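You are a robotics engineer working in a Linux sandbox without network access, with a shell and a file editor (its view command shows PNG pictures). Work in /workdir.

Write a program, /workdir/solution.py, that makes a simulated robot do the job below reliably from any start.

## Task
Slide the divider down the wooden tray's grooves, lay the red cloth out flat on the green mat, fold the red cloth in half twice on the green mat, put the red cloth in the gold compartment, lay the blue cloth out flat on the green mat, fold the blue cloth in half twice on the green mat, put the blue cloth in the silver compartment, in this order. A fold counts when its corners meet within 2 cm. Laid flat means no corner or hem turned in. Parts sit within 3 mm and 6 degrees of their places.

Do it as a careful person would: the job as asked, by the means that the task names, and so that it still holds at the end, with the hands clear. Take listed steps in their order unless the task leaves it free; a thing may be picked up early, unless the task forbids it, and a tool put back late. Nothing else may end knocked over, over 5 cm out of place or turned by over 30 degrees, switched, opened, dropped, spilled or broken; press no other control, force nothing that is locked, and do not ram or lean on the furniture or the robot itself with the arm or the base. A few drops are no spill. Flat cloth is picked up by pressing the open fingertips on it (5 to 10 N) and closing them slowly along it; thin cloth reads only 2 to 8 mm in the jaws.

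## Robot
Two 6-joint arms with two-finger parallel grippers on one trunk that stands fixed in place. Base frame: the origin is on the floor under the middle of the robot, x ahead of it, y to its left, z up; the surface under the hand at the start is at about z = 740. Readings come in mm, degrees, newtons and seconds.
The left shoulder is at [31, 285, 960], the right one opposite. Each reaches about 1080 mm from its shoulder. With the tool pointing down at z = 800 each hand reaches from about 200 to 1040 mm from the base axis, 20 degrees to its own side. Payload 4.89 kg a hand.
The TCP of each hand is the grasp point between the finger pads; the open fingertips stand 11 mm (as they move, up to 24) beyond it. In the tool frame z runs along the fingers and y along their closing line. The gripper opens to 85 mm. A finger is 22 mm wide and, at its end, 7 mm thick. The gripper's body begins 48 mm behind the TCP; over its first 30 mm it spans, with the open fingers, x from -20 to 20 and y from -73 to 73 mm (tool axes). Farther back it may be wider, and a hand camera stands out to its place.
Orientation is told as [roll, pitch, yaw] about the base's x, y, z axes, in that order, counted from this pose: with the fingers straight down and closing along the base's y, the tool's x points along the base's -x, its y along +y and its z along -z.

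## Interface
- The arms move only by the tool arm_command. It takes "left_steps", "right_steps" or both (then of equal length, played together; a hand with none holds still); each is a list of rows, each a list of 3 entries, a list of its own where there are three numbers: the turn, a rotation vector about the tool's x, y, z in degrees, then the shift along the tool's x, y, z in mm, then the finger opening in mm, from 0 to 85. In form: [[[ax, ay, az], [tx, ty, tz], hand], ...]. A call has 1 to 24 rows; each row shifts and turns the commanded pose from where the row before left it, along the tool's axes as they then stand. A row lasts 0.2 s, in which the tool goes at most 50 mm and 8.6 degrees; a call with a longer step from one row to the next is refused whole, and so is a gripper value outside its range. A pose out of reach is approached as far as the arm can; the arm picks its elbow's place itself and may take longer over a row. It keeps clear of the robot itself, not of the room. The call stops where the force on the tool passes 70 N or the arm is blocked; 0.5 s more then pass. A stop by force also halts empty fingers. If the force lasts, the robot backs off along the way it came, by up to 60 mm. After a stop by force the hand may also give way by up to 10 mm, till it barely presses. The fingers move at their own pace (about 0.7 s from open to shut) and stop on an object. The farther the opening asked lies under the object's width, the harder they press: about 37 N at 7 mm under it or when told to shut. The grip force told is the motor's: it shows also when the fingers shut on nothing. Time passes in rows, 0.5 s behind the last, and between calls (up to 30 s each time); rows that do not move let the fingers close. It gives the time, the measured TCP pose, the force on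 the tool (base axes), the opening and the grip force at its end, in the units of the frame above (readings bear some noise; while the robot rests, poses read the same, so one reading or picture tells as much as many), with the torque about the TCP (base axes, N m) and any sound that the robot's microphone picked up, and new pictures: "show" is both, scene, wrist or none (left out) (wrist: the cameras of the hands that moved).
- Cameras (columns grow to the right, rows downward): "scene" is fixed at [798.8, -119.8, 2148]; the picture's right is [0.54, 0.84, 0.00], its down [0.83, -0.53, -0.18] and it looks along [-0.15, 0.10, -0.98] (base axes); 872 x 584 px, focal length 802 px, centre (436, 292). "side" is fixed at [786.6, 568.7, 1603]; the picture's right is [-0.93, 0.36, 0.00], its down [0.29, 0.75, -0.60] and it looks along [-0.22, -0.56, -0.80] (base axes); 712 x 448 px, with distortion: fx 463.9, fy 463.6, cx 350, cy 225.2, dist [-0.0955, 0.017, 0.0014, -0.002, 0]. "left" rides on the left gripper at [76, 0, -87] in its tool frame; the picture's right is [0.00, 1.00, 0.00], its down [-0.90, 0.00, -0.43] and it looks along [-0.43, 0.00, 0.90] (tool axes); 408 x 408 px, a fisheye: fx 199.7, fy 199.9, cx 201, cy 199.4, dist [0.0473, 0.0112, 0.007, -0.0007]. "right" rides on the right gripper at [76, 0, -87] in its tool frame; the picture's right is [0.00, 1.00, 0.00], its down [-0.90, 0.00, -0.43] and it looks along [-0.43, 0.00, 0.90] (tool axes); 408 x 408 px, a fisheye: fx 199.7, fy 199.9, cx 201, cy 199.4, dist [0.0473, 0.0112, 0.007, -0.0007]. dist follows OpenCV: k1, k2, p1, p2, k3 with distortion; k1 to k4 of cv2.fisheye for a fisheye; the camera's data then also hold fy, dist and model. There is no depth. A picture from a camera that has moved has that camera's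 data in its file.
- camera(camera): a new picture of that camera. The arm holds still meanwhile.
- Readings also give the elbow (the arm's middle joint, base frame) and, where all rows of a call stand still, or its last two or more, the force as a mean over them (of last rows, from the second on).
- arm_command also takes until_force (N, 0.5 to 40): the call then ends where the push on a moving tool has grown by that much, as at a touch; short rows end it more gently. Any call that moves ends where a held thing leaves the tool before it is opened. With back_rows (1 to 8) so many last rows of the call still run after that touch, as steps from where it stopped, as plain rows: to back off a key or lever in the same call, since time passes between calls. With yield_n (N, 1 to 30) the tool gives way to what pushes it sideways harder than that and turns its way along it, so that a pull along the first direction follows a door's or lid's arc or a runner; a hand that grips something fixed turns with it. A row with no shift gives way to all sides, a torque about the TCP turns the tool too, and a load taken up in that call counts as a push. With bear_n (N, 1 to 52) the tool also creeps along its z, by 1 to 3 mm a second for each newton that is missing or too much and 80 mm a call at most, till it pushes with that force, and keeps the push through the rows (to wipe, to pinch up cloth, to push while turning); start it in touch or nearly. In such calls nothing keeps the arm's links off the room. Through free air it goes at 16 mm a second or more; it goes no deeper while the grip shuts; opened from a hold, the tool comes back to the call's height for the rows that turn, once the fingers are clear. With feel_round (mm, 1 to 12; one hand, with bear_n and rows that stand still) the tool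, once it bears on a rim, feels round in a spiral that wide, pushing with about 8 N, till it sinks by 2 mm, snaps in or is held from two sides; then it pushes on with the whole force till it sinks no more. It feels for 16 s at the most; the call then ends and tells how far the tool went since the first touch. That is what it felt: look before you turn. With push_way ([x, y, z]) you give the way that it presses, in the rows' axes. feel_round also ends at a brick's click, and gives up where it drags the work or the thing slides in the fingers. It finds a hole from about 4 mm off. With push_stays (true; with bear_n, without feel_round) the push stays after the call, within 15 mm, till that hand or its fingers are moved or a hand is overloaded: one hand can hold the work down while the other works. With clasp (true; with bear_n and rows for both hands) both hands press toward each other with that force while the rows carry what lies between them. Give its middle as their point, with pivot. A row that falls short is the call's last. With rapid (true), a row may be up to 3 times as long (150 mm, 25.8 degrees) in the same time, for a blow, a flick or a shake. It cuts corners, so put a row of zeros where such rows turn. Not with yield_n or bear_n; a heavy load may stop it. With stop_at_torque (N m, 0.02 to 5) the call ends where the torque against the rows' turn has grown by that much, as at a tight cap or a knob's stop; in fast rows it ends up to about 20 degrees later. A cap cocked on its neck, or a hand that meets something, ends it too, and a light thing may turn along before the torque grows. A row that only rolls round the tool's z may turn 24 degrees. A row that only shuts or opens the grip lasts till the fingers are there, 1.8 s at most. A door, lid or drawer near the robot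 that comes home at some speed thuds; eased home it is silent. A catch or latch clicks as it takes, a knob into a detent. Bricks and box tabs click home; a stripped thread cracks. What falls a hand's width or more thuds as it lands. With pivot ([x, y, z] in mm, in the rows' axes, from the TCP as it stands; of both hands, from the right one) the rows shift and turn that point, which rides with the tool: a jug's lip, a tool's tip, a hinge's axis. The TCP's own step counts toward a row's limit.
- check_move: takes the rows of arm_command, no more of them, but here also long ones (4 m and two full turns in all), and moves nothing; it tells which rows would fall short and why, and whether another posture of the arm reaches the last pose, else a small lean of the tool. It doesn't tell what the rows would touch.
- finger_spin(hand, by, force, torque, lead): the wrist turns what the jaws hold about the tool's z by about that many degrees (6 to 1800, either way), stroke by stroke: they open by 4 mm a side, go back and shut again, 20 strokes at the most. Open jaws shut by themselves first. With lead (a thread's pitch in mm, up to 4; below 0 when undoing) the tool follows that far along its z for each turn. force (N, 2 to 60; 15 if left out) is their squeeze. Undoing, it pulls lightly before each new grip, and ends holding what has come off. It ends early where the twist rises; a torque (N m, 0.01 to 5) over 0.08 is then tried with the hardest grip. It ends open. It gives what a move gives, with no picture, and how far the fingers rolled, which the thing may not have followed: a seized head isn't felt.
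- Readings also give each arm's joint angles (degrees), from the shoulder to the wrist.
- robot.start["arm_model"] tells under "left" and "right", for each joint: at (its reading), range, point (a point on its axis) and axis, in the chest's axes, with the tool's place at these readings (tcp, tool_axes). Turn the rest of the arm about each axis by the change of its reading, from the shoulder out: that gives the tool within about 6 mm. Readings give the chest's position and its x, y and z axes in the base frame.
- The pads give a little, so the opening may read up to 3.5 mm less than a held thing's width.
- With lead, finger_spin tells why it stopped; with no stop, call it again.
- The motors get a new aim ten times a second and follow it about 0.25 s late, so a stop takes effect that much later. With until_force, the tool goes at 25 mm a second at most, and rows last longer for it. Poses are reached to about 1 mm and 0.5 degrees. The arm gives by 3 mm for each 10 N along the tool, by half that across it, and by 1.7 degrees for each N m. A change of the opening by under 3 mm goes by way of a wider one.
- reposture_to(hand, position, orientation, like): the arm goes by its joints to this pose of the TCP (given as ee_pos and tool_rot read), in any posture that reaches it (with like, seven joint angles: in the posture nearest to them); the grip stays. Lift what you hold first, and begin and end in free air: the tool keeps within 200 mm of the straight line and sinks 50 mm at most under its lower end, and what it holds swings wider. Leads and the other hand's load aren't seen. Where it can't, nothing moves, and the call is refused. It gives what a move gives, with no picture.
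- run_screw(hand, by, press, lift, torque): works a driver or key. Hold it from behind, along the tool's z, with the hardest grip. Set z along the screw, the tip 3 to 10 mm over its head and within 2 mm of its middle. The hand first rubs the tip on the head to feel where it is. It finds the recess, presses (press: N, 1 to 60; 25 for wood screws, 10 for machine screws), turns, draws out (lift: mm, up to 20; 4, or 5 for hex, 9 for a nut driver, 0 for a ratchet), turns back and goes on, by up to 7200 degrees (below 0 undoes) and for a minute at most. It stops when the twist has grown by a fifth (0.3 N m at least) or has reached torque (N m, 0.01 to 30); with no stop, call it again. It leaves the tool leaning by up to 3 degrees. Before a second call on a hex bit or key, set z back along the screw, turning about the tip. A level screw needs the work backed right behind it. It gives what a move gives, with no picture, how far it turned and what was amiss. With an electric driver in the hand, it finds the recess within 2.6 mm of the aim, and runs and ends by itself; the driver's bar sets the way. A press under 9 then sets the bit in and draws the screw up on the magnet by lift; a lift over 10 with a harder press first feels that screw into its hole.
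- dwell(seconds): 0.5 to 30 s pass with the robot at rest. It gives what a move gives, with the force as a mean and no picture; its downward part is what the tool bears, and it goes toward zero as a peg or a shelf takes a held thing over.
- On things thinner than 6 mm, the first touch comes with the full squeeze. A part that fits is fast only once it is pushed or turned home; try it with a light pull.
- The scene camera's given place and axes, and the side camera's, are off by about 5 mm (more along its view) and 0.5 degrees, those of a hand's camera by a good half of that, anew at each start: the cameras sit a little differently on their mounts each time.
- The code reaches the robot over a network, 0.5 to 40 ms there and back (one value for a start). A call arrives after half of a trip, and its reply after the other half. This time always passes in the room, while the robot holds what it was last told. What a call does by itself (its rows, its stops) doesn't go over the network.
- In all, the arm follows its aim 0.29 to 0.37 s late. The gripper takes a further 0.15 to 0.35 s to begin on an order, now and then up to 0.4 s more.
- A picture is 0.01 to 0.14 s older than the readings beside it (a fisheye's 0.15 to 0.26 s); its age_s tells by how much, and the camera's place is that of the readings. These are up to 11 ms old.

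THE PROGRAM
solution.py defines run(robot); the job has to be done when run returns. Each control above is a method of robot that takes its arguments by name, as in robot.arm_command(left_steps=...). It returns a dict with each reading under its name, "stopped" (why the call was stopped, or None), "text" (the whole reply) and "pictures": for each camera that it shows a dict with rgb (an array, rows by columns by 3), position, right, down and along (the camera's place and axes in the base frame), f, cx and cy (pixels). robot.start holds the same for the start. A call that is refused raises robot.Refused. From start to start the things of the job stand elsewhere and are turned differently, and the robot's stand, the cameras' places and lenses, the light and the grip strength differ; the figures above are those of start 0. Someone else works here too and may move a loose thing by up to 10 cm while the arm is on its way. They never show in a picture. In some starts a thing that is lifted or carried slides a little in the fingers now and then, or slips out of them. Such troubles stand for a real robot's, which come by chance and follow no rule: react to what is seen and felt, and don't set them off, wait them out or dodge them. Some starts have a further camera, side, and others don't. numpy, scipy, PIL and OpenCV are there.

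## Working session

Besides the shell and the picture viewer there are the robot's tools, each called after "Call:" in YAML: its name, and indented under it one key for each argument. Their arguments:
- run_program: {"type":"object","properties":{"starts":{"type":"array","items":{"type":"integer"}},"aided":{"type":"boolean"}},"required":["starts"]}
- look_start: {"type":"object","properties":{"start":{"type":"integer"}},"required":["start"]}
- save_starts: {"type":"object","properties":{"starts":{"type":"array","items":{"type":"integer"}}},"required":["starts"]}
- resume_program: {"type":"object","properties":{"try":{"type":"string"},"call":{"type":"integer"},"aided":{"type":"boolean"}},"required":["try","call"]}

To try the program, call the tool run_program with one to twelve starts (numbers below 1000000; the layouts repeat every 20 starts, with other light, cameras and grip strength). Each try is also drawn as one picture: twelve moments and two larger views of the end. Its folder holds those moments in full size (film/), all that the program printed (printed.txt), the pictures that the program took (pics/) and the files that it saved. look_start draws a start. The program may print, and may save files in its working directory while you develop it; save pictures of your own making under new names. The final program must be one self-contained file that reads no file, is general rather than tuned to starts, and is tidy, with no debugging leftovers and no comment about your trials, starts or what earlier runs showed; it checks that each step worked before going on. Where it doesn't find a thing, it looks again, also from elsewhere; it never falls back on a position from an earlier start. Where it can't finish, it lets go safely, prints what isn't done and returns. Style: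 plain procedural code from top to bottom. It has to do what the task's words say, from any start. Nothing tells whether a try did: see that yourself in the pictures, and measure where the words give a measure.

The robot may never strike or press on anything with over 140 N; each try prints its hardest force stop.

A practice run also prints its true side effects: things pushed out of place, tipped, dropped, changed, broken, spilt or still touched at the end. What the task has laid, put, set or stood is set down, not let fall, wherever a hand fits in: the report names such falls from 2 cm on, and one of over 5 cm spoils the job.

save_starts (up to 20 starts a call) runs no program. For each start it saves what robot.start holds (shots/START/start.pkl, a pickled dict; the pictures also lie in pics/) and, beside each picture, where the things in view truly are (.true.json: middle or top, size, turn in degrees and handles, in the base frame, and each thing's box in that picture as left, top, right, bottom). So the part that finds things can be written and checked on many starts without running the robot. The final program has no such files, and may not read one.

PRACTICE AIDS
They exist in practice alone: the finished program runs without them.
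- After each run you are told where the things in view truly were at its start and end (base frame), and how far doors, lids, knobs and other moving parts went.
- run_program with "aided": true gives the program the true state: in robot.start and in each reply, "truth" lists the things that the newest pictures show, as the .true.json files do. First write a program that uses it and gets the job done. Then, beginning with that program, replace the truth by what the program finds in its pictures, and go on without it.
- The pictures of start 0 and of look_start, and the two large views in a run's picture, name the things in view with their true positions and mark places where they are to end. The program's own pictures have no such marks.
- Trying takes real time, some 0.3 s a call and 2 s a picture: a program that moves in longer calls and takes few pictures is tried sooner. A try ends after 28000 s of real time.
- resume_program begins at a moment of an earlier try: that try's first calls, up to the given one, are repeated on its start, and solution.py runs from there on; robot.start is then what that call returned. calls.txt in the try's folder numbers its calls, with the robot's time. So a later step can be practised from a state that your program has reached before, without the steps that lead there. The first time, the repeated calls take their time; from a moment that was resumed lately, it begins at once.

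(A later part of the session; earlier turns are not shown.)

```bash
cd /workdir; sed -n 1,520p src/b_cloth.py
```

```text
# ---------------------------------------------------------------- seeing cloth

CLOTH = 254.0                   # side of a cloth
PINCH = 28.0                    # opening from which a ridge is gathered
CROSSWISE = 3.8                 # a wider reading means that cloth stands crosswise in the jaws
MAT_HALF = np.array([175.0, 195.0])
STEEPEST = 0.4                  # least share of y in the line between the two hands


def nearest_patch(picture, colour, xy, half, height, within):
    patches = outlines(coloured(picture, top_view(picture, xy, half, height), colour), xy, 5000)
    patches = [patch for patch in patches if distance(patch.mean(0), xy) < within]
    return min(patches, key=lambda patch: distance(patch.mean(0), xy), default=None)


def cloth_in(picture, colour):
    outline = nearest_patch(picture, colour, state['mat'], 550, 15, 440)
    return None if outline is None else outline.mean(0)


def crease_map(picture, xy, colour, thickness):
    """How sharply light and shade alternate on the cloth, as a top view in per cent."""
    view = top_view(picture, xy, 280, thickness)
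    inside = cv2.erode(coloured(picture, view, colour).astype(np.float32), np.ones((7, 7)))
    shade = np.log(cv2.GaussianBlur(view.sum(2), (0, 0), 1) + 20)
    mean = gaussian_filter(shade * inside, 5) / (gaussian_filter(inside, 5) + 1e-6)
    return 100 * gaussian_filter(np.abs(shade - mean) * inside, 10) / (gaussian_filter(inside, 10) + 1e-6)


def roughness(xy):
    """How much more creased than plain cloth the last look showed this place."""
    creases, middle = state['creases']
    return max(0, creases[tuple(np.clip(xy - middle + 280, 0, 560).astype(int))] - 5)


def look_at_cloth(colour, xy, height=195.0, thickness=2.0, tag=''):
    """The outline of the cloth round xy, or None."""
    picture = view_from('left' if xy[1] > 150 else 'right', xy + [55, 0], height)
    outline = nearest_patch(picture, colour, xy, 280, thickness, 120)
    state['creases'] = crease_map(picture, xy, colour, thickness), xy
    keep(picture, xy, colour, outline, tag)  #dbg
    return outline


def find_cloth(colour, tag=''):
    """The cloth's outline, on the mat or wherever else it lies; or None."""
    outline = look_at_cloth(colour, state['mat'], tag=tag)
    for _ in range(3):
        rough = search(cloth_in, colour) if outline is None else None
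        if rough is None:
            break
        outline = look_at_cloth(colour, rough, 170, tag='pile')
    return outline


def straight_run(outline, start, sign):
    """Index of the point up to which the outline runs straight on from a corner."""
    count = len(outline)
    length = 12
    while length < min(300, count // 2):
        part = outline[(start + sign * np.arange(3, length + 4)) % count]
        if np.abs((part - part[0]) @ across(unit(part[-1] - part[0]))).max() > 2.5 + 0.025 * length:
            break
        length += 4
    part = outline[(start + sign * np.arange(3, length)) % count]
    aside = across(unit(part[max(5, len(part) - 25)] - part[0]))
    reach = (part - part[0]) @ unit(part[-1] - part[0]) - 3 * np.abs((part - part[0]) @ aside)
    return (start + sign * (3 + np.argmax(reach))) % count


def find_corners(outline):
    """The outline's corners; the lower the doubt, the more one looks like a corner of the cloth itself."""
    count = len(outline)
    before, after = outline - np.roll(outline, 12, 0), np.roll(outline, -12, 0) - outline
    bend = wrap(angle_of(after.T) - angle_of(before.T))
    corners = []
    for i in range(count):
        if bend[i] < min(40, bend.max()) or bend[i] < bend[np.arange(i - 10, i + 11) % count].max():
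            continue
        a = fit_line(outline[np.arange(i - 26, i - 3) % count])
        b = fit_line(outline[np.arange(i + 4, i + 27) % count])
        inner = 180 - wrap(angle_of(b[1]) - angle_of(a[1]))
        tip = crossing(a, b) if 35 < inner < 145 else outline[i]
        blunt = distance(tip, outline[i])
        tip = tip if blunt <= 5 else outline[i]
        ends = [outline[straight_run(outline, i, sign)] for sign in (-1, 1)]
        shortest = min(distance(end, tip) for end in ends)
        doubt = (abs(inner - 90) / 12 + max(0, blunt - 2) / 1.5 + max(0, a[2] + b[2] - 1.2)
                 - min(shortest, 100) / 50)
        corners.append(dict(index=i, tip=tip, ends=ends, ways=[-a[1], b[1]], into=unit(b[1] - a[1]), doubt=doubt))
    return corners


def four_corners(outline):
    """Corners of a roughly four-sided outline, anticlockwise, and how far each side strays from straight."""
    middle, way, _, _ = bounding_box(outline)
    ends = [np.argmax((outline - middle) @ turned(way, 45 + 90 * k)) for k in range(4)]
    sides = [np.roll(outline, -a, 0)[:(b - a) % len(outline) + 1] for a, b in zip(ends, ends[1:] + ends[:1])]
    if min(len(side) for side in sides) < 50:
        return outline[ends], np.full(4, 99.0)
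    lines = [fit_line(side[6:-6]) for side in sides]
    corners = np.array([crossing(lines[k - 1], lines[k]) for k in range(4)])
    return corners, np.array([line[2] for line in lines])


def side_middles(corners):
    return (corners + np.roll(corners, -1, 0)) / 2


def measures(outline):
    """Width and length of a four-sided outline, its worst flaw and how far it is out of square, all in mm."""
    corners, strays = four_corners(outline)
    middles = side_middles(corners)
    width, length = sorted([distance(middles[0], middles[2]), distance(middles[1], middles[3])])
    blunt = [np.linalg.norm(outline - corner, axis=1).min() - 3 for corner in corners]
    askew = abs(distance(corners[0], corners[2]) - distance(corners[1], corners[3]))
    log('MEASURES', width, length, 'stray', strays, 'blunt', np.array(blunt) + 3, 'askew', askew, 'sides', np.linalg.norm(corners - np.roll(corners, -1, 0), axis=1))  #dbg
    return width, length, max(*strays, *blunt), askew


def nearest(outline, xy):
    return outline[np.argmin(np.linalg.norm(outline - xy, axis=1))]


def bluntness(outline, corner):
    """By how many mm the outline misses a corner of its four sides, and also that of the hems next to it."""
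    k = np.argmin(np.linalg.norm(outline - corner, axis=1))
    gap = distance(outline[k], corner)
    run = np.arange(30) + int(max(16, 1.5 * gap + 6))
    a, b = (fit_line(outline[(k + sign * run) % len(outline)]) for sign in (-1, 1))
    if abs(a[1] @ b[1]) > 0.8:
        return gap
    return min(gap, distance(crossing(a, b), nearest(outline, crossing(a, b))))


def find_flap(outline):
    """A corner or hem that is turned in: a point of its hinge, the way outward and its size; or None."""
    corners = four_corners(outline)[0]
    normals = [across(unit(corners[k] - corners[k - 1])) for k in range(4)]
    depths = np.array([(outline - corner) @ normal for corner, normal in zip(corners, normals)])
    k = np.argmax(depths.min(0))
    outward = -across(fit_line(outline[np.arange(k - 8, k + 9) % len(outline)])[1])
    size = depths[:, k].min() / max(abs(outward @ normal) for normal in normals)
    log('DENT', size, np.array([bluntness(outline, corner) for corner in corners]))  #dbg
    if size > 8.5 or max(bluntness(outline, corner) for corner in corners) > 6.6:
        return outline[k], outward, size
    return None


def chords(outline):
    """Lines across a spread cloth: by how much each is too short, and its two ends."""
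    corners = four_corners(outline)[0]
    lines = [[nearest(outline, corners[i] + (corners[j] - corners[i]) * share) for i, j in ((k - 1, k), (k - 2, k - 3))]
             for k in (0, 1) for share in (0.08, 0.29, 0.5, 0.71, 0.92)]
    askew = distance(corners[0], corners[2]) - distance(corners[1], corners[3])
    return ([(CLOTH - 3 - distance(a, b), a, b) for a, b in lines]
            + [(abs(askew) / 2, *(nearest(outline, corner) for corner in corners[int(askew > 0)::2]))])


def unevenness(outline):
    """How far a cloth falls short of its full square, in mm."""
    if coverage(outline) < 0.88:
        return np.inf
    log('UNEVEN', 'stray', four_corners(outline)[1], 'short', np.array([c[0] for c in chords(outline)]))  #dbg
    return max(1.3 * four_corners(outline)[1].max(), *(line[0] for line in chords(outline)))


def edge_ahead(outline, xy, way):
    """Where a finger that goes from xy along way leaves the cloth."""
    track = (outline - xy)[np.abs((outline - xy) @ across(way)) < HALF_FINGER] @ way
    return xy + way * np.percentile(track[track > 0], 75)


def coverage(outline):
    return area(outline) / CLOTH**2


def on_mat(outline):
    return (np.abs(outline - state['mat']) < MAT_HALF).all()


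def is_halved(outline):
    width, length, flaw, askew = measures(outline)
    corners = four_corners(outline)[0]
    ends = np.sort(np.linalg.norm(corners - np.roll(corners, -1, 0), axis=1))[:2]
    return 116 < ends[0] and ends[1] < 134 and 240 < length < 262 and flaw < 11 and askew < 16


def is_quartered(outline):
    width, length, flaw, askew = measures(outline)
    return 112 < width and length < 138 and flaw < 9.5 and askew < 14


# ---------------------------------------------------------------- gripping cloth

def tip_pose(xy, height, axes, opening=None):
    """Waypoint with the fingertips this high over the mat."""
    return at(xy, state['z'] + height + HALF_FINGER * abs(axes[2, 0])) - axes[:, 2] * TIP, axes, opening


def tip_of(hand):
    return (place_of(hand) + axes_of(hand)[:, 2] * TIP)[:2]


def hands_apart():
    return distance(tip_of('left'), tip_of('right'))


def bear(hands, force, **options):
    return move({h: [(None, None, None)] * 2 for h in hands}, bear_n=force, **options)


def lift_off(hands):
    move({h: [shifted(h, z=15), shifted(h, z=60), shifted(h, z=100, opening=85)] for h in hands})


def touch(spots, opening, force):
    """Sets the fingertips down on spots, given as {hand: (xy, axes)}, and presses. True once they all bear."""
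    if settle({h: [tip_pose(xy - axes[:2, 2] * 60, 110, axes, opening), tip_pose(xy, 45, axes, opening)]
               for h, (xy, axes) in spots.items()}):
        lift_off(spots)
        return False
    if not move({h: [tip_pose(xy, height, axes, opening) for height in (12, 4)] for h, (xy, axes) in spots.items()}):
        for _ in range(4):
            bear(spots, force)
            if min(state['reply'][h + '_wrist_force'][2] for h in spots) > 0.5 * force:
                return True
    lift_off(spots)
    return False


def holds(hands):
    return all(state['grip'][h] == 0 and opening_of(h) > 0.8 for h in hands)


def squeeze(hands):
    """Shuts the fingers anew where they have come to rest with too little force."""
    for wider in (4.5, 6, 7.5):
        weak = [h for h in hands if holds([h]) and state['reply'][h + '_gripper_force'] < 13]
        if weak:
            before = [(opening_of(h), state['reply'][h + '_gripper_force']) for h in weak]  #dbg
            move({h: [(None, None, max(wider, opening_of(h) - 1))] for h in weak}, rest=1)
            move({h: [(None, None, 0)] for h in weak}, rest=1)
            log('SQUEEZE', wider, before, [(opening_of(h), state['reply'][h + '_gripper_force']) for h in weak])  #dbg


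def pinch(spots, opening, force=7, pinned=(0, 0), drag=(0, 0)):
    """Gathers a ridge of cloth between the fingers, while the hands drag the cloth over the mat.
    The finger on the side of pinned stays where it is."""
    if not touch(spots, opening, force):
        state['missed'] += [xy for xy, _ in spots.values()]
        log('PINCH', 'no touch')  #dbg
        return False
    log('MOMENT', [(state['reply'][h + '_moment'], state['reply'][h + '_wrist_force']) for h in spots])  #dbg
    stages = [*np.linspace(opening, 0, round(opening / 5.5) + 1)[0 if any(drag) else 1:], 0, 0]
    shifts = [np.multiply(pinned, (opening - stage) / 2) + np.multiply(drag, (k + 1) / len(stages))
              for k, stage in enumerate(stages)]
    move({h: [shifted(h, shift, opening=stage) for shift, stage in zip(shifts, stages)] for h in spots}, bear_n=force)
    if max(opening_of(h) for h in spots) > 3.2:
        move({h: [shifted(h, z=3)] for h in spots}, rest=3)
    squeeze(spots)
    log('PINCH', [opening_of(h) for h in spots], [round(state['reply'][h + '_gripper_force']) for h in spots])  #dbg
    state['missed'] += [spots[h][0] for h in spots if not holds([h])]
    return holds(spots)


def iron_out(hands, opening, outward=(0, 0), pull=0.0):
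    """Lets go of ridges by smoothing them down, then draws the cloth outward by pull."""
    hands = [h for h in hands if state['grip'][h] == 0]
    if hands:
        bear(hands, 4)
        move({h: [shifted(h, np.multiply(outward, stage / 2), opening=stage) for stage in np.linspace(0, opening, 7)[1:]]
              + [shifted(h, np.multiply(outward, opening / 2 + pull))] for h in hands}, step=7, rest=1, bear_n=4)
        lift_off(hands)


def foothold(outline, xy, closing, opening):
    """The place nearest to xy at which both fingertips stand on the cloth."""
    feet = [closing * end * (opening / 2 + 5) + across(closing) * side * 7 for end in (1, -1) for side in (1, -1)]
    shifts = [heading(turn) * reach for reach in range(0, 25, 3) for turn in range(0, 360, 15)]
    contour = outline.astype(np.float32)
    return next((xy + shift for shift in shifts
                 if all(cv2.pointPolygonTest(contour, tuple(xy + shift + foot), False) > 0 for foot in feet)), xy)


def misses_near(xy):
    return sum(distance(xy, spot) < 40 for spot in state['missed'])


def hand_for(xy):
    return 'left' if xy[1] > state['mat'][1] else 'right'


def left_first(a, b):
    return (a, b) if a[1] > b[1] else (b, a)


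def side_by_side(a, b, leans=None, tilt=0.0):
    """Spots for both hands, closing across the line from b to a and leaning apart where they are close."""
    along = unit(a - b)
    if leans is None:
        leans = [np.clip((135 - distance(a, b)) / 4, 0, 18)] * 2
    turn = angle_of(along) - 90
    return {h: (xy, tilted(along, tilt) @ tilted(across(along), lean * SIDE[h]) @ down(turn - 90 * SIDE[h]))
            for h, xy, lean in zip(HANDS, (a, b), leans)}, turn


def carry(spots, stations, **options):
    """Moves both hands as a pair. A station is: middle, height, turn of the pair, span, tilt."""
    first_turn = angle_of(spots['left'][0] - spots['right'][0]) - 90
    ways = {h: [] for h in HANDS}
    for middle, height, turn, span, tilt in stations:
        along = heading(90 + turn)
        for h in HANDS:
            axes = tilted(along, tilt) @ yawed(turn - first_turn) @ spots[h][1]
            ways[h].append(tip_pose(middle + SIDE[h] * along * span / 2, height, axes))
    return move(ways, **options)


def slide(a, b, shift, turn=0.0):
    """Presses on two points of the cloth and slides it over the mat."""
    spots, _ = side_by_side(*left_first(a, b))
    if touch(spots, 4, 5):
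        arms = {h: place_of(h)[:2] - (a + b) / 2 for h in HANDS}
        move({h: [(place_of(h) + at(shift * part + turned(arm, turn * part) * (1 + part / 80) - arm, 0),
                   yawed(turn * part) @ axes_of(h), None) for part in (1 / 3, 2 / 3, 1)] for h, arm in arms.items()},
             step=9, rest=1, bear_n=5)
        lift_off(HANDS)


# ---------------------------------------------------------------- laying flat

def room_at(xy):
    """Distance from the tray's walls and its divider."""
    middle, way = state['tray']
    x, y = np.abs([(xy - middle) @ way, (xy - middle) @ across(way)])
    beyond = np.array([x, y]) - np.array(TRAY) / 2
    return np.linalg.norm(np.maximum(beyond, 0)) if beyond.max() > 0 else min(x, -beyond.max() - WALL)


def best_grip(outline, corners):
    """Where one hand should take the cloth, and the way into the cloth from there."""
    middle = outline.mean(0)
    grips = [(c['tip'] + c['into'] * (30 + 10 * min(misses_near(c['tip']), 3)), c['into'],
              c['doubt'] - distance(c['tip'], middle) / 60 + 2 * misses_near(c['tip'])) for c in corners]
    grips += [(point + unit(middle - point) * 28, unit(middle - point), 6 + 2 * misses_near(point))
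              for point in outline[::25]]
    return min(grips, key=lambda grip: grip[2] + 0.3 * roughness(grip[0]) + 5 * max(0, 50 - room_at(grip[0]))
               + 6 * (distance(grip[0], state['dropped']) < 70) + state['dice'].uniform(0, state['tries'] / 2))[:2]


def shake_out(outline, xy, into):
    """Hangs the cloth from one point, shakes it and draws it out across the mat, that point first."""
    hand, misses = hand_for(xy), misses_near(xy)
    log('SHAKE', xy, roughness(xy))  #dbg
    yaw = wrap(angle_of(into) + 90 * (1 + misses % 2), 180, -30 * SIDE[hand])
    opening = PINCH + 4 + (8 * min(misses, 3) if room_at(xy) > 70 else 0)
    if room_at(xy) > 70:
        xy = foothold(outline, xy, heading(yaw + 90), opening)
    move({hand: [tip_pose(xy, 140, down(yaw), opening)], other(hand): [parked(other(hand))]})
    if not pinch({hand: (xy, down(yaw))}, opening):
        return iron_out([hand], opening)
    turns = {course: wrap(course + 180 - angle_of(into)) for course in (45, -45, -135 * SIDE[hand])}
    course = min(turns, key=lambda course: abs(yaw + turns[course] + 30 * SIDE[hand]) + abs(course))
    way, turn = heading(course), turns[course]
    high, start, end = state['mat'] - way * 90, state['mat'] - way * 165, state['mat'] + way * 140
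    axes = down(yaw + turn)
    move({hand: [tip_pose(xy, 140, down(yaw)), tip_pose((xy + high) / 2, 320, down(yaw + turn / 2)),
                 tip_pose(high, 370, axes)]})
    if holds([hand]):
        move({hand: [shifted(hand, z=40), shifted(hand, z=-30)] * 2 + [shifted(hand)]}, step=150, rapid=True)
    move({hand: [tip_pose(start, 320, axes), tip_pose(end - way * 30, 60, axes), tip_pose(end + way * 22, 42, axes)]},
         step=40, rest=1)
    move({hand: [tip_pose(end - way * 16, 6, axes)]}, step=12)
    iron_out([hand], opening + 16, way * (1 - misses % 2))
    state.update(missed=[], dropped=end, led=np.zeros(2))


def best_hem(outline, corners):
    """The most promising piece of hem for two hands: its ends, the left one first, and the way into the cloth."""
    best, best_score = None, 0
    for corner in corners:
        for k in (0, 1):
            ends = [(corner['ends'][k], None)]
            ends += [(c['tip'], c) for c in corners if c is not corner and c['doubt'] < 2.5
                     and (c['index'] - corner['index']) * (2 * k - 1) % len(outline) < 1.2 * CLOTH]
            for end, second in ends:
                length = distance(end, corner['tip'])
                if corner['doubt'] > 1.5 + 3 * (coverage(outline) > 0.7) or not 105 < length < 1.05 * CLOTH:
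                    continue
                along = unit(end - corner['tip'])
                inward = across(along) * (2 * k - 1)
                steep = abs(along[1]) < STEEPEST
                if along @ corner['ways'][k] < 0.8 or (second and -along @ second['ways'][1 - k] < 0.8):
                    continue
                if (steep and coverage(outline) < 0.5) or min(room_at(end), room_at(corner['tip'])) < 30:
                    continue
                score = (length / 60 - corner['doubt'] + 3 * (coverage(outline) > 0.7) - 1.2 * steep
                         + (0.5 - second['doubt'] + np.clip((length - 200) / 12, 0, 4.2) if second else 0)
                         - 3.5 * (misses_near(end) + misses_near(corner['tip']))
                         - 2.5 * (inward @ state['led'] < -0.7)
                         - 0.15 * sum(roughness(xy + inward * 20) for xy in (corner['tip'] + along * 14, end - along * 14))
                         + state['dice'].uniform(-1, 1) * state['tries'] / 10)
                if score > best_score:
                    pair = left_first(corner['tip'], end if second else end - along * 6)
                    best, best_score = (*pair, inward), score
    return best


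def bring_round(outline, turn):
    """Turns the cloth where it lies and slides it to the middle of the mat."""
    middle, along = outline.mean(0), heading(90 - turn / 2)
    aside = np.abs((outline - middle) @ across(along))
    a, b = (outline[np.argmax((outline - middle) @ way - 2 * aside)] - way * 26 for way in (along, -along))
    log('ROUND', turn)  #dbg
    state['led'] = turned(state['led'], turn)
    if distance(a, b) > 75:
        slide(a, b, state['mat'] - (a + b) / 2 - turned(bounding_box(outline)[0] - (a + b) / 2, turn), turn)


def lay_by_hem(outline, a, b, inward):
    """Hangs the cloth from a hem with both hands and draws it down onto the mat. Returns the way it was drawn."""
    along = unit(a - b)
    opening = PINCH + 7 * min(2, misses_near(a) + misses_near(b))
    a, b = (foothold(outline, xy + inward * (8 + opening / 2), inward, opening)
            for xy in (a - along * 14, b + along * 14))
    if distance(a, b) < 72:
        state['missed'] += [a, b]
        return None
    spots, turn = side_by_side(a, b)
    if not pinch(spots, opening):
        again = {h: (xy + inward * 12, axes) for h, (xy, axes) in spots.items() if not holds([h])}
        if len(again) > 1 or not pinch(again, opening + 8):
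            return iron_out(HANDS, opening)
    middle, span = (a + b) / 2, distance(a, b) - 1
    way = -np.sign(inward @ heading(turn)) * heading(0)
    hang = CLOTH - opening - 8
    end = state['mat'] + way * (CLOTH / 2 - opening + (35 if span > 0.75 * CLOTH else -8))
    start = end - way * (hang + 85)
    high = state['mat'] - way * 80
    top = hang + (25 if span > 0.75 * CLOTH else 75)
    carry(spots, [(middle, 40, turn, span, 0), (middle, 110, turn, span, 0),
                  ((middle + high) / 2, top, turn / 2, span, 0), (high, top, 0, span, 0)], rest=1)
    if span < CLOTH - 37 and holds(HANDS):
        carry(spots, [(high, top, 0, 1.1 * CLOTH, 0)], until_force=3)
        log('SPAN', distance(tip_of('left'), tip_of('right')) - 4, 'from', span)  #dbg
        span = hands_apart() - 4
    carry(spots, [(start, top, 0, span, 0), (start, hang + 18, 0, span, 0), (start + way * 45, hang - 5, 0, span, 0),
                  (end - way * 20, 45, 0, span, 0), (end + way * 8, 24, 0, span, 0)], step=35, rest=1)
    carry(spots, [(end - way * 8, 6, 0, span, 0)], step=10)
    iron_out(HANDS, opening, way, 6)
    state.update(missed=[], dropped=end, led=way)
    return way


def smooth(outline, drawn):
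    """Draws the cloth back by the two corners that trailed, which rolls out the hem that led."""
    corners, strays = four_corners(outline)
    k = np.argmin(side_middles(corners) @ drawn)
    a, b = corners[k], corners[(k + 1) % 4]
    along, inward = unit(b - a), across(unit(b - a))
    length = min(75, MAT_HALF[0] - 8 - max(abs(corner[0] - state['mat'][0]) for corner in (a, b)))
    if coverage(outline) < 0.68 or strays[k] > 15 or length < 20 or distance(a, b) < 190:
        return False
    log('SMOOTH', length)  #dbg
    a, b = (corner + inward * 10 + way * (14 + 2.5 * max(0, distance(corner, nearest(outline, corner)) - 4))
            for corner, way in ((a, along), (b, -along)))
    slide(a, b, -inward * length)
    return True


def stretch(outline, futile):
    """Pulls the shortest line across a spread cloth taut, which opens pleats. Returns its direction, or None."""
    corners, strays = four_corners(outline)
    if coverage(outline) < 0.68 or strays.max() > 25:
        return None
    flaps = [(corner, distance(corner, nearest(outline, corner))) for corner in corners]
    lines = [(short, *left_first(a, b)) for short, a, b in chords(outline)
             if short > 4 and distance(a, b) > 210 - 60 * abs(unit(a - b)[1])
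             and all(abs(unit(a - b) @ way) < 0.9 for way in futile)
             and all(min(distance(a, xy), distance(b, xy)) > 20 + 1.5 * size for xy, size in flaps if size > 7)]
    if not lines:
        return None
    short, a, b = max(lines, key=lambda line: line[0])
    along = unit(a - b)
    log('STRETCH', short, a, b)  #dbg
    if touch({h: (xy - along * 8 * SIDE[h], parked(h)[1]) for h, xy in zip(HANDS, (a, b))}, 4, 5):
        move({h: [shifted(h, along * (short / 2 + 4) * SIDE[h])] for h in HANDS}, step=5, rest=1, bear_n=5)
        lift_off(HANDS)
    return along


def brush(outline, hinge, outward, size):
    """Turns a flap back with the pad of one finger and irons it, while the other hand holds the cloth down."""
    opening = size + 22
    rim = outline[np.argmin((outline - hinge) @ outward + 0.5 * np.abs((outline - hinge) @ across(outward)))]
    hold = rim + unit(outline.mean(0) - rim) * 25
    hand = 'left' if hinge[1] > hold[1] else 'right'
    axes = down(wrap(angle_of(outward) + 90, 180, -45 * SIDE[hand]))
    log('BRUSH', hand, hinge, outward, size, hold)  #dbg
    start = hinge + outward * (opening / 2 - size - 9)
    move({hand: [(None, None, opening)], other(hand): [(None, None, 4)]})
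    if touch({hand: (start, axes), other(hand): (hold, parked(other(hand))[1])}, None, 4):
        bear([other(hand)], 7, push_stays=True)
        path = [(0, 0.6), (11, 0.6), (11 + 0.3 * size, 0.45 * size), (8 + size, 0.55 * size), (13 + size, 2)]
        move({hand: [shifted(hand, outward * run, height) for run, height in path]}, step=2 + size / 8, rest=1)
        bear([hand], 5)
        move({hand: [shifted(hand, outward * size)]}, step=4, rest=1, bear_n=5)
        lift_off(HANDS)


def hem_towards(outline, way):
    """The side of a spread cloth that faces this way: its ends, the left one first, and the way into the cloth."""
    corners = four_corners(outline)[0]
    k = np.argmax(side_middles(corners) @ way)
    a, b = corners[k], corners[(k + 1) % 4]
    return (*left_first(a, b), across(unit(b - a)))
```

```bash
cd /workdir; sed -n 520,760p src/b_cloth.py
```

```text
def next_hem(outline, corners, flap, attempt):
    """The hem by which a spread cloth is laid anew; now and then None, for a fresh start from one corner."""
    if attempt % 6 == 5:
        return None
    if flap is not None:
        sense = np.sign(flap[0][0] - outline.mean(0)[0]) * (-1 if attempt % 3 == (flap[2] < 14) else 1)
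        return hem_towards(outline, heading(0) * sense)
    hem = best_hem(outline, corners) if attempt < 2 else None
    return hem or hem_towards(outline, heading(180 * state['dice'].integers(2) + state['dice'].uniform(-55, 55)))


def lay_flat(colour, drawn):
    """Works the cloth until it lies flat on the mat; returns its outline, or None."""
    state.update(missed=[], dropped=np.zeros(2), led=np.zeros(2))
    attempt, futile, brushed, pulled, before = 0, [], [], None, 0
    for state['tries'] in range(90):
        budget()  #dbg
        outline = find_cloth(colour, tag='it%d' % state['tries'])
        if outline is None:
            return None
        flaw = unevenness(outline)
        flap = find_flap(outline) if flaw < 60 else None
        log('FLAW', 99 if flaw > 99 else flaw, coverage(outline))  #dbg
        if pulled is not None and area(outline) < before + (250 if flaw < 60 else 1200):
            futile.append(pulled)
        smoothed = drawn is not None and flaw > 5 and smooth(outline, drawn)
        drawn, pulled, before = None, None, area(outline)
        if smoothed:
            continue
        if flaw > 7 and (flaw < 60 or not futile) and (pulled := stretch(outline, futile)) is not None:
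            continue
        if flap and flap[2] < 25 and len(brushed) < 3 and all(distance(flap[0], xy) > 50 for xy in brushed):
            brushed.append(flap[0])
            brush(outline, *flap)
            continue
        if flaw < min(9 + attempt, 13) and flap is None:
            if on_mat(outline):
                return outline
            bring_round(outline, -wrap(angle_of(bounding_box(outline)[1]), 90))
            futile = []
            continue
        corners = find_corners(outline)
        spread = coverage(outline) > 0.925
        hem = next_hem(outline, corners, flap, attempt) if spread else best_hem(outline, corners)
        if distance(outline.mean(0), state['mat']) > 160:
            hem = None
        log('HEM', hem)  #dbg
        if hem is not None and abs(hem[2][0]) < STEEPEST:
            turn = wrap(45 * np.sign(hem[2][1]) - angle_of(hem[2]))
            bring_round(outline, turn)
            futile, brushed = [heading(0), heading(45), heading(90), heading(135)], [np.zeros(2)] * 3
            continue
        attempt, futile, brushed = attempt + spread, [], []
        drawn = lay_by_hem(outline, *hem) if hem else shake_out(outline, *best_grip(outline, corners))
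    return None


# ---------------------------------------------------------------- folding and putting away

def cross_line(outline, along):
    """The middles of the two opposite sides of a four-sided outline, the one towards along first."""
    middles = side_middles(four_corners(outline)[0])
    k = np.argmax(middles @ along)
    return middles[k], middles[k - 2]


def fold(spots, opening, new_turn, goal):
    """Lifts the pinched middle line so that both halves hang, and draws them down onto the mat round goal."""
    a, b = (spots[h][0] for h in HANDS)
    middle, span, turn = (tip_of('left') + tip_of('right')) / 2, hands_apart() - 1, angle_of(a - b) - 90
    way, hang = -heading(new_turn), (CLOTH - opening) / 2
    end = goal + way * (CLOTH / 4 - opening / 2)
    start = end - way * (hang + 75)
    carry(spots, [(middle, 40, turn, span, 0)], step=35, rest=new_turn == 0)
    if new_turn == 0: save(snap('left'), 'lifted')  #dbg
    carry(spots, [(middle, hang + 20, turn, span, 0), (start, hang + 20, new_turn, span, 0)], step=35, rest=1)
    if new_turn == 0: save(snap('left'), 'hung')  #dbg
    carry(spots, [(start + way * 45, hang - 3, new_turn, span, -8), (end - way * 30, 25, new_turn, span, -34),
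                  (end, 11 + 3 * (new_turn == 0), new_turn, span, -38)], step=25, rest=1)
    move({h: [(None, None, 14), (None, None, 14), shifted(h, way * (opening / 2 + 8), 6),
              shifted(h, way * (opening / 2 + 31), 40), shifted(h, way * (opening / 2 + 31), 110)] for h in HANDS})


def fold_once(outline):
    opening = 36
    a, b = cross_line(outline, heading(90))
    along = unit(a - b)
    aside = -across(along) * variant('shift1', 3)
    spots, _ = side_by_side(a - along * 14 + aside, b + along * 14 + aside)
    if not pinch(spots, opening):
        return iron_out(HANDS, opening)
    fold(spots, opening, 45, state['mat'] + heading(45) * 25)


def strip_middle(outline, opening):
    """Where two fingers astride the strip's middle meet its open edge and its crease, and the way between them."""
    a, b = cross_line(outline, heading(45))
    along = unit(a - b)
    fingers = [(a + b) / 2 + across(along) * side * opening / 2 for side in (-1, 1)]
    return *(np.mean([edge_ahead(outline, xy, way) for xy in fingers], 0) for way in (along, -along)), along


def fold_again(outline):
    """Halves the strip. Both hands pinch it near its crease, where the lower layer follows the upper one."""
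    kind, reach, opening = variant('kind', ('over', 86, 42), ('hop', 70, 42), ('over', 78, 36), ('hop', 70, 42))
    edge, crease, along = strip_middle(outline, opening)
    lean = (135 - (reach - 14)) / 4 + 1.5
    spots, _ = side_by_side(crease + along * reach, crease + along * 14, (lean, lean))
    if not pinch(spots, opening):
        return iron_out(HANDS, opening)
    save(snap('left'), 'pinched')  #dbg
    if kind == 'hop':
        move({h: [tip_pose(tip_of(h), height, axes_of(h)) for height in (30, 13)] for h in HANDS}, step=15, rest=1)
        spots, _ = side_by_side(edge - along * 18, crease + along * 14, (6, lean))
        for _ in range(2):
            move({'left': [(None, None, 28)]}, rest=1)
            move({'left': [tip_pose(spots['left'][0], 13, spots['left'][1])]}, step=12, rest=2)
            save(snap('left'), 'slid')  #dbg
            move({'left': [(None, None, 0)]}, rest=1)
            log('REGRIP', [opening_of(h) for h in HANDS])  #dbg
            if opening_of('left') < CROSSWISE:
                break
        squeeze(HANDS)
    fold(spots, opening, 0, state['mat'])


def compartment(side):
    """Middle of the gold (-1) or silver (1) compartment."""
    middle, way = state['tray']
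    return middle + side * way * (TRAY[0] / 4 - 2)


def stow(outline, side, attempt):
    """Takes the packet by its crease and draws it over the rim into a compartment. False if it stays on the mat."""
    opening = (34, 29, 39, 34)[attempt]
    log('STOW', attempt)  #dbg
    near, far = cross_line(outline, heading(180))
    outward, depth = unit(near - far), distance(near, far)
    a, b = cross_line(outline, heading(90))
    a, b = (edge_ahead(outline, xy, outward) - outward * (opening / 2 - 3)
            for xy in (a + unit(b - a) * 17, b + unit(a - b) * 15))
    spots, turn = side_by_side(a, b, (6, 16), -3)
    if (not pinch(spots, opening, force=8, pinned=-outward)
            or (attempt < 3 and max(opening_of(h) for h in HANDS) > CROSSWISE)):
        return iron_out(HANDS, opening, outward)
    middle, span, hang = (a + b) / 2 - outward * opening / 2, hands_apart() - 1, depth - opening + 3
    top = hang + DIVIDER_TOP + 20
    carry(spots, [(middle - outward * 15, 40, turn, span, 0)], step=30, rest=1)  #dbg
    save(snap('left'), 'raised')  #dbg
    carry(spots, [(middle - outward * 15, 40, turn, span, 0), (middle - outward * 55, hang + 20, turn, span, 0),
                  (middle - outward * 55, top, turn, span, 0)], step=30, rest=1)
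    goal, turn = state['mat'], 0
    if holds(HANDS):
        goal, turn = compartment(side), wrap(angle_of(state['tray'][1]), 90)
    way = -heading(turn)
    stations = [(-100, hang + DIVIDER_TOP + 4, -28), (-70, hang + RIM - 22, -24), (-5, 55, -12),
                (hang - depth / 2 + 2, FLOOR + 12, -4)]
    carry(spots, [(goal - way * 30, top, turn, span, -24)], step=30, rest=1)
    carry(spots, [(goal + way * stations[0][0], stations[0][1], turn, span, stations[0][2])], step=16, rest=2)
    state['aim'] = {h: measured(h) for h in HANDS}
    carry(spots, [(goal + way * run, height, turn, span, tilt) for run, height, tilt in stations[1:]], step=16, rest=2)
    wide = opening - 10
    move({h: [shifted(h, way * stage / 2, opening=stage) for stage in np.linspace(10, wide, 3)]
          + [(None, None, None)] * 3
          + [shifted(h, way * (wide / 2 + 2), 10), shifted(h, way * 22, 32), shifted(h, way * 22, 100)] for h in HANDS})
    return True


def is_stowed(colour, side):
    goal = compartment(side)
    outline = look_at_cloth(colour, goal, 140, FLOOR + 8, tag='stowed')
    return outline is not None and measures(outline)[1] < 150 and distance(bounding_box(outline)[0], goal) < 25


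def unfold(outline):
    """Takes a badly folded cloth by the free edge or the free corner of its top layer and spreads it."""
    corners = four_corners(outline)[0]
    if coverage(outline) > 0.8:
        return None
    if coverage(outline) > 0.44:
        k = np.argmax(side_middles(corners) @ heading(45))
        a, b = corners[k], corners[(k + 1) % 4]
        inward = across(unit(b - a))
        return lay_by_hem(outline, *left_first(a + inward * 6, b + inward * 6), inward)
    corner = outline[np.argmax(outline @ heading(45))]
    return shake_out(outline, corner - heading(45) * 42, -heading(45))


def fold_twice(colour, outline):
    """Returns the cloth's outline after both folds, or after the one that has gone wrong."""
    fold_once(outline)
    outline = look_at_cloth(colour, state['mat'], 195, 3, tag='once')
    for _ in range(3):
        if outline is None or not is_halved(outline):
            break
        fold_again(outline)
        outline = look_at_cloth(colour, state['mat'], 195, 3, tag='after')
    if outline is not None and area(outline) < 22000:
        outline = look_at_cloth(colour, outline.mean(0), 140, 8, tag='again')
    return outline


def pack(colour, side):
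    """Lays a cloth flat, folds it twice and puts it away; starts afresh whenever a step has gone wrong."""
    drawn = None
    for _ in range(8):
        outline = lay_flat(colour, drawn)
        if outline is None:
            return False
        outline = fold_twice(colour, outline)
        for attempt in range(4):
            if outline is None or not (is_quartered(outline) or area(outline) < 22000):
                break
            if not look_at_tray():
                return False
            if stow(outline, side, attempt):
                if is_stowed(colour, side) or True:
                    return True
                outline = None
                break
            outline = look_at_cloth(colour, outline.mean(0), 140, 8, tag='again')
        drawn = None if outline is None else unfold(outline)
    return False
```

```bash
cd /workdir; cat src/c_tray.py; cat ed.py
```

```text
# ---------------------------------------------------------------- mat, tray and divider

TRAY = (348.0, 176.0)
RIM, FLOOR, WALL = 39.0, 4.0, 6.0
DIVIDER = (163.0, 5.0, 46.0)
DIVIDER_TOP = 49.0              # as it stands in its block


def mat_in(picture):
    patches = outlines(coloured(picture, top_view(picture, AHEAD, 550, 0), 'green'), AHEAD, 60000)
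    return bounding_box(max(patches, key=area))[0] if patches else None


def feel_mat():
    """Touches the mat with the shut fingers to learn its height."""
    hand = 'left'
    move({hand: [(at(state['mat'], state['z'] + TIP + 40), None, 0)]}, rest=2)
    if move({hand: [shifted(hand, z=-70)]}, step=4, until_force=3):
        state['z'] = place_of(hand)[2] - TIP + 0.3 * state['reply'][hand + '_wrist_force'][2]
    log('MAT Z', state['z'])  #dbg
    move({hand: [shifted(hand, z=90)]})


def tray_in(picture):
    """Middle and long direction of the wooden frame that fits the tray best."""
    wood = coloured(picture, top_view(picture, AHEAD, 600, RIM / 2), 'wood').astype(np.float32)
    wood = cv2.resize(wood[:-1, :-1], (300, 300), interpolation=cv2.INTER_AREA)
    grid = np.dstack(np.meshgrid(*[np.arange(-220, 221, 4)] * 2, indexing='ij'))
    best, best_score = None, 0.4
    for turn in range(-90, 90, 3):
        way = heading(turn)
        out = np.maximum(np.abs(grid @ way) - TRAY[0] / 2, np.abs(grid @ across(way)) - TRAY[1] / 2) + WALL / 2
        frame, beside = np.abs(out) < 5, np.abs(np.abs(out) - 30) < 5
        score = cv2.filter2D(wood, -1, frame / frame.sum() - beside / beside.sum(), borderType=cv2.BORDER_CONSTANT)
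        if score.max() > best_score:
            cell = np.array(np.unravel_index(score.argmax(), score.shape))
            best, best_score = (AHEAD + 4 * cell - 598, way), score.max()
    log('TRAY SCORE', best_score)  #dbg
    return best


def wood_edge(picture, middle, outward, stations, reach, height):
    """The straight line at which wood ends, sought at stations along an edge through middle; or None."""
    steps = np.arange(-reach, reach, 0.25)
    view = plane_view(picture, middle, across(outward), stations, -steps, height)
    wood = coloured(picture, view, 'wood')
    change = np.linalg.norm(gaussian_filter1d(view, 2, axis=1, order=1), axis=2)
    points = []
    for station, is_wood, steep in zip(stations, wood, change):
        ends = np.nonzero(is_wood[:-1] & ~is_wood[1:])[0]
        ends = [end for end in ends if 6 < end < len(steps) - 8 and is_wood[end - 6:end].all()]
        if ends:
            k = ends[0] - 6 + np.argmax(steep[ends[0] - 6:ends[0] + 7])
            points.append(middle + station * across(outward) + steps[k] * outward)
    points = np.array(points)
    for limit in (6, 3, 1.5, 0.8):
        if len(points) < 0.3 * len(stations):
            return None
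        x, y, x0, y0 = cv2.fitLine(points.astype(np.float32), cv2.DIST_L1, 0, 0.01, 0.01).ravel()
        points = points[np.abs((points - [x0, y0]) @ across([x, y])) < limit]
    return fit_line(points) if len(points) > 1 else None


def measure_tray(picture, middle, way):
    """The tray's exact middle and direction from its rim, seen from above; or None."""
    for reach in (20, 6):
        lines = []
        for k in range(4):
            outward, half = turned(way, 90 * k), TRAY[1 - k % 2] / 2 - 12
            lines.append(wood_edge(picture, middle + outward * TRAY[k % 2] / 2, outward,
                                   np.arange(-half, half, 1.5), reach, RIM))
        if any(line is None for line in lines):
            return None
        a, b, c, d = [crossing(lines[k - 1], lines[k]) for k in range(4)]
        middle, way = crossing((a, c - a), (b, d - b)), unit(a + b - c - d)
    size = np.array([distance(a + b, c + d), distance(a + d, b + c)]) / 2
    log('TRAY', middle, angle_of(way), size)  #dbg
    return (middle, way) if np.abs(size / TRAY - 1).max() < 0.04 else None


def read_labels(picture, middle, way):
    """1 if the gold compartment lies along way, -1 if against it, else None. GOLD is the stouter word."""
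    slenderness = []
    for sign in (1, -1):
        grey = plane_view(picture, middle + sign * way * TRAY[0] / 4, way,
                          np.arange(-55.0, 55), np.arange(-66.0, 66), FLOOR)[..., 1]
        ink = np.argwhere(grey < 0.68 * cv2.dilate(cv2.blur(grey, (5, 5)), np.ones((21, 21))))
        if len(ink) < 150:
            return None
        extent = np.diff(np.percentile(ink, [2, 98], axis=0), axis=0)
        slenderness.append(extent.max() / extent.min())
    log('LABELS', slenderness)  #dbg
    return None if max(slenderness) < 1.12 * min(slenderness) else 1 if slenderness[0] < slenderness[1] else -1


def hand_yaw(way):
    """Yaw at which the left hand's fingers close across way."""
    return wrap(angle_of(way), 180, -80)


def look_at_tray():
    """Measures the tray where it was last seen, or else seeks it. Returns the picture, or None."""
    for height in (150, 190, 130):
        middle, way = state['tray']
        yaw = hand_yaw(across(way))
        picture = view_from('left', middle + heading(yaw) * 50, height, yaw)
        save(picture, 'tray')  #dbg
        tray = measure_tray(picture, middle, way)
        rough = tray or search(tray_in)
        if rough is not None:
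            state['tray'] = (rough[0], rough[1] * np.sign(rough[1] @ way))
        if tray is not None:
            return picture
    return None


def locate_tray():
    """Finds the tray and keeps it with its direction from the gold to the silver compartment."""
    for _ in range(3):
        state['tray'] = search(tray_in)
        picture = state['tray'] and look_at_tray()
        gold = picture and read_labels(picture, *state['tray'])
        if gold:
            state['tray'] = (state['tray'][0], -gold * state['tray'][1])
            return True
    return False


def divider_in(picture):
    """Rough middle and direction of the divider's top edge: the slim piece of wood nearest to the mat."""
    found = []
    wood = coloured(picture, top_view(picture, state['mat'], 480, state['top']), 'wood')
    for outline in outlines(wood, state['mat'], 500):
        hull = cv2.convexHull(outline.astype(np.float32))[:, 0].astype(float)
        spans = np.linalg.norm(hull[:, None] - hull, axis=2)
        a, b = hull[list(np.unravel_index(spans.argmax(), spans.shape))]
        if abs(spans.max() - DIVIDER[0]) < 30 and bounding_box(outline)[3] < 90:
            found.append(((a + b) / 2, unit(a - b)))
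    found = [bar for bar in found if distance(bar[0], state['mat']) < 420]
    return min(found, key=lambda bar: distance(bar[0], state['mat']), default=None)


def measure_divider(picture, middle, way, stations, height):
    """Middle and direction of the divider's top edge, seen end-on from over the end that lies against way."""
    sides = [wood_edge(picture, middle, sign * across(way), -sign * stations, 14, height) for sign in (1, -1)]
    if any(side is None for side in sides):
        return None
    way = unit(sum(side[1] * np.sign(side[1] @ way) for side in sides))
    a, b = [crossing(side, (middle, across(way))) for side in sides]
    middle = (a + b) / 2
    end = wood_edge(picture, middle - way * DIVIDER[0] / 2, -way, np.linspace(-1.2, 1.2, 7), 25, height)
    log('BAR', 'width', distance(a, b), 'end', end and end[0])  #dbg
    if end is None or not 3 < distance(a, b) < 12:
        return None
    return middle + way * ((end[0] - middle) @ way + DIVIDER[0] / 2), way


ENDS = np.r_[-76:-50, 50:76].astype(float)


def pick_divider():
    """Takes the standing divider by the middle of its top edge."""
    hand, aim, unseen = 'left', None, 0
    for _ in range(8):
        aim = aim or search(divider_in)
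        if aim is None or unseen == 3:
            return False
        yaw = hand_yaw(aim[1])
        picture = view_from(hand, aim[0], state['top'] + 60, yaw)
        save(picture, 'divider')  #dbg
        seen = measure_divider(picture, aim[0], heading(yaw), ENDS, state['top'])
        log('DIVIDER', seen and seen[0], seen and angle_of(seen[1]), *[(t['centre'], t['yaw']) for t in [truth('dark divider')] if t])  #dbg
        if seen is None or distance(seen[0], aim[0]) > 4 or abs(seen[1] @ across(aim[1])) > 0.03:
            aim, unseen = seen or divider_in(picture), unseen + (seen is None)
            continue
        grasp = at(seen[0], state['z'] + state['top'])
        move({hand: [(grasp + [0, 0, 35], down(hand_yaw(seen[1])), 30)]})
        if not move({hand: [(grasp, None, None)]}, step=5, rest=2, until_force=8):
            move({hand: [(None, None, 10), (None, None, 0)]}, rest=2)
            if 1 < opening_of(hand) < 8:
                move({hand: [shifted(hand, z=20)]}, step=8)
                state['top'] = DIVIDER[2]
                move({hand: [shifted(hand, z=60)]})
                if opening_of(hand) > 1:
                    return True
        move({hand: [(None, None, 30), shifted(hand, z=90)]})
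        aim = None
    return False


def plate_in(picture):
    """Both ends of the divider's broad face, which are the higher the wider they look; or None."""
    dark = coloured(picture, top_view(picture, state['mat'], 480, DIVIDER[1]), 'dark wood').astype(np.uint8)
    dark = cv2.morphologyEx(dark, cv2.MORPH_OPEN, cv2.getStructuringElement(cv2.MORPH_ELLIPSE, (15, 15)))
    for outline in sorted(outlines(dark, state['mat'], 3000), key=area, reverse=True):
        middle, way, length, width = bounding_box(outline)
        if 90 < length < 260 and 35 < width < 90:
            along, aside = (outline - middle) @ way, (outline - middle) @ across(way)
            sides = [(np.abs(along) < 0.38 * length) & (sign * aside > 0) for sign in (1, -1)]
            ends = []
            for end in (-length / 2, length / 2):
                a, b = (np.polyval(np.polyfit(along[side], aside[side], 1), end) for side in sides)
                ray = at(middle + way * end + across(way) * (a + b) / 2, state['z'] + DIVIDER[1]) - picture['position']
                ends.append(picture['position'] + ray * min(1, DIVIDER[2] / max(a - b - 1, 1)))
            return np.array(ends)
    return None


def find_fallen_divider():
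    """The middle of the fallen divider's upper face and the direction of its length; or None."""
    ends = search(plate_in)
    for _ in range(2):
        if ends is None:
            return None
        yaw = hand_yaw((ends[1] - ends[0])[:2])
        picture = view_from('left', ends.mean(0)[:2] + heading(yaw) * CAMERA_PLACE[0], 135, yaw)
        save(picture, 'plate')  #dbg
        ends = plate_in(picture)
        log('PLATE', ends, *[(t['centre'], t['yaw'], t['tilt']) for t in [truth('dark divider')] if t])  #dbg
    if ends is None or abs(distance(*ends) - DIVIDER[0]) > 30:
        return None
    if ends[:, 2].max() < state['z'] + 22:
        ends[:, 2] = state['z'] + DIVIDER[1]
    return ends.mean(0), unit(ends[1] - ends[0])


def grip_width(hand, point, way):
    """Grips the fallen divider across its width at a point of its upper face, and lifts it."""
    yaw = wrap(angle_of(way), 180, -45 * SIDE[hand])
    axes = tilted(across(unit(way[:2])), -np.degrees(np.arcsin(way[2]))) @ down(yaw)
    inward = axes[:, 2]
    move({hand: [(point - inward * 130, axes, 64), (point - inward * 32, None, None)],
          other(hand): [parked(other(hand))] * 2}, rest=1)
    move({hand: [(point - inward * 5, None, None)]}, step=3, until_force=3)
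    relief = 3.5 + 0.3 * max(0, state['reply'][hand + '_wrist_force'][2])
    move({hand: [(place_of(hand) - inward * relief, None, None), (None, None, 52), (None, None, 36)]}, rest=3)
    held = 40 < opening_of(hand) < 50
    log('WIDTH', opening_of(hand))  #dbg
    move({hand: [shifted(hand, z=20, opening=None if held else 64), shifted(hand, z=110)]}, step=20)
    return held and opening_of(hand) > 40


def hand_over():
    """Passes the divider from the right hand, which has it by its width, to the left, which takes its top edge."""
    way, middle = heading(20), at(state['mat'], state['z'] + 150)
    giver, taker = tilted(way, 45) @ down(20), tilted(way, -45) @ down(-160)
    edge = middle - taker[:, 2] * DIVIDER[2] / 2
    move({'right': [(middle - at(way, 0) * 58 - giver[:, 2] * 20.5, giver, None)],
          'left': [(edge - taker[:, 2] * 150, taker, 30)]}, step=35)
    if opening_of('right') > 40 and not move({'left': [(edge - taker[:, 2] * 40, None, None)]}, rest=1):
        if not move({'left': [(edge, None, None)]}, step=5, rest=1, until_force=8):
            move({'left': [(None, None, 10), (None, None, 0)]}, rest=2)
    taken = 1 < opening_of('left') < 8
    log('HANDOVER', opening_of('left'), opening_of('right'))  #dbg
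    if taken:
        move({'right': [(None, None, 66)]}, rest=2)
        move({'right': [(place_of('right') - giver[:, 2] * 90, None, None), parked('right')]})
    else:
        move({'left': [(None, None, 30), (edge - taker[:, 2] * 150, None, None), parked('left')]})
    return taken


def lay_divider(hand):
    """Lays the divider, held by its width, on the middle of the mat."""
    axes = down(20)
    move({hand: [(at(state['mat'], state['z'] + 130), axes, None), (at(state['mat'], state['z'] + 60), None, None)]},
         step=35)
    move({hand: [(at(state['mat'], state['z'] + TIP - 1), None, None)]}, step=5, rest=1, until_force=15)
    move({hand: [(None, None, 64), (None, None, 64), shifted(hand, z=100)]})


def stand_divider():
    """Stands the divider, held by its top edge, on the mat and lets go of it."""
    hand, z = 'left', state['z'] + DIVIDER[2]
    axes = down(hand_yaw(across(state['tray'][1])))
    move({hand: [(at(state['mat'], z + RIM + 45), axes, None), (at(state['mat'], z + 25), None, None)]}, step=35)
    move({hand: [(at(state['mat'], z - 8), None, None)]}, step=4, until_force=6)
    move({hand: [(None, None, 9)]}, rest=2)
    move({hand: [(None, None, 30), shifted(hand, z=70)]}, step=20)


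def raise_divider():
    """Brings a fallen divider to the middle of the mat, or from there onto its edge. False if none lies about."""
    found = find_fallen_divider()
    if found is None:
        return False
    middle, way = found
    if way[2] != 0 or distance(middle[:2], state['mat']) > 130:
        if grip_width('left', middle, way):
            lay_divider('left')
    elif grip_width('right', middle - at(heading(wrap(angle_of(way), 180, 45)), 0) * 58, way):
        stand_divider() if hand_over() else lay_divider('right')
    return True


def divider_pose(point, offset, height, yaw, pitch=0.0):
    """Waypoint that brings a point of the held divider, given in the tool frame, to offset and height."""
    axes = tilted(across(heading(yaw)), -pitch) @ down(yaw)
    return at(offset, state['z'] + height) - axes @ point, axes, None


def enter_grooves(middle, way):
    """Feels for the far groove with one corner of the divider, levels it and slides it down."""
    hand, yaw = 'left', hand_yaw(across(way))
    along = heading(yaw)
    corner = np.array([DIVIDER[0] / 2, 0, DIVIDER[2] - 7])
    move({hand: [(at(middle, place_of(hand)[2]), down(yaw), None)]}, step=20)
    if move({hand: [(at(middle, state['z'] + RIM + DIVIDER[2] + 14), None, None)]}, step=5, until_force=4):
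        return
    for aside in (0, 2.5, -2.5, 5, -5):
        wall = middle + way * aside - along * (TRAY[1] / 2 - WALL)
        for _ in range(2):
            settle({hand: [divider_pose(corner, wall + along * 4, RIM + 12, yaw, 5)]}, step=20)
        free = state['reply'][hand + '_wrist_force'][2]
        stopped = move({hand: [divider_pose(corner, wall + along * 4, RIM, yaw, 5)]}, step=3, rest=2, until_force=2.5)
        log('ENTER', aside, stopped is not None, state['reply'][hand + '_wrist_force'][2] - free)  #dbg
        if not stopped and state['reply'][hand + '_wrist_force'][2] < free + 2:
            break
    else:
        return
    move({hand: [divider_pose(corner, wall - along * 1.0, RIM, yaw, 5)]}, step=2, rest=1)
    level = [divider_pose(corner, wall - along * 1.5, RIM, yaw, pitch) for pitch in (4, 3, 2, 1, 0)]
    if not move({hand: level}, rest=1, until_force=6):
        move({hand: [divider_pose(corner, wall - along * 1.0, FLOOR + 1, yaw)]}, step=4, until_force=12)


def insert_divider():
    """Carries the held divider over the tray and slides it down the grooves to the floor."""
    hand, clear = 'left', state['z'] + RIM + DIVIDER[2] + 45
    for _ in range(3):
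        middle, way = state['tray']
        move({hand: [(at(middle - way * 25, clear), down(hand_yaw(across(way))), None)]}, step=35, rest=3)
        picture = snap(hand)
        save(picture, 'hover')  #dbg
        tray = measure_tray(picture, middle, way)
        log('HELD', opening_of(hand), *[(t['centre'], t['yaw'], t['tilt']) for t in [truth('dark divider'), truth('wooden cloth tray')] if t])  #dbg
        if opening_of(hand) < 1:
            return False
        if tray is not None:
            state['tray'] = tray
            enter_grooves(*tray)
            depth = place_of(hand)[2] - DIVIDER[2] - state['z'] - FLOOR
            log('DEPTH', depth)  #dbg
            if depth < 8:
                move({hand: [(None, None, 30)]}, rest=1)
                move({hand: [shifted(hand, z=60)]}, step=20)
                return True
            break
        rough = tray_in(picture)
        if rough is not None:
            state['tray'] = (rough[0], rough[1] * np.sign(rough[1] @ way))
    move({hand: [(at(place_of(hand), clear), None, None)]}, step=15)
    stand_divider()
    return False


def divider_seated():
    """Checks that the divider stands across the tray's middle, and presses it home."""
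    hand = 'left'
    middle, way = state['tray']
    yaw = hand_yaw(across(way))
    picture = view_from(hand, middle, 120, yaw)
    save(picture, 'seated')  #dbg
    state['tray'] = middle, way = measure_tray(picture, middle, way) or state['tray']
    bar = measure_divider(picture, middle, heading(yaw), np.arange(-62.0, 62), FLOOR + DIVIDER[2])
    if bar is None or abs((bar[0] - middle) @ way) > 3 or abs(bar[1] @ way) > 0.04:
        return False
    top = state['z'] + FLOOR + DIVIDER[2] + TIP
    move({hand: [(at(middle, top + 14), down(yaw + 90), 0)]}, rest=1)
    touched = move({hand: [(at(middle, top - 9), None, None)]}, step=3, until_force=12)
    proud = place_of(hand)[2] - top
    log('PROUD', touched is not None, proud)  #dbg
    move({hand: [shifted(hand, z=60)]})
    return bool(touched) and proud < 2.5


def fit_divider():
    state['top'], inserted = DIVIDER_TOP, False
    for attempt in range(10):
        if attempt and raise_divider():
            continue
        inserted |= pick_divider() and insert_divider()
        if inserted and divider_seated():
            return True
    return False


import re
def sub(f,a,b,n=1):
    f='/workdir/src/'+f; s=open(f).read(); assert s.count(a)>=1,(f,a); assert n==0 or s.count(a)==n,(f,a,s.count(a)); open(f,'w').write(s.replace(a,b))
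def subfn(f,name,new):
    f='/workdir/src/'+f; s=open(f).read(); m=re.search(r'^def %s\(.*?(?=^def |^# -----|^[A-Z_]+ = |\Z)'%name,s,re.S|re.M); assert m,name
    open(f,'w').write(s[:m.start()]+(new.strip('\n')+'\n\n\n' if new else '')+s[m.end():])
```

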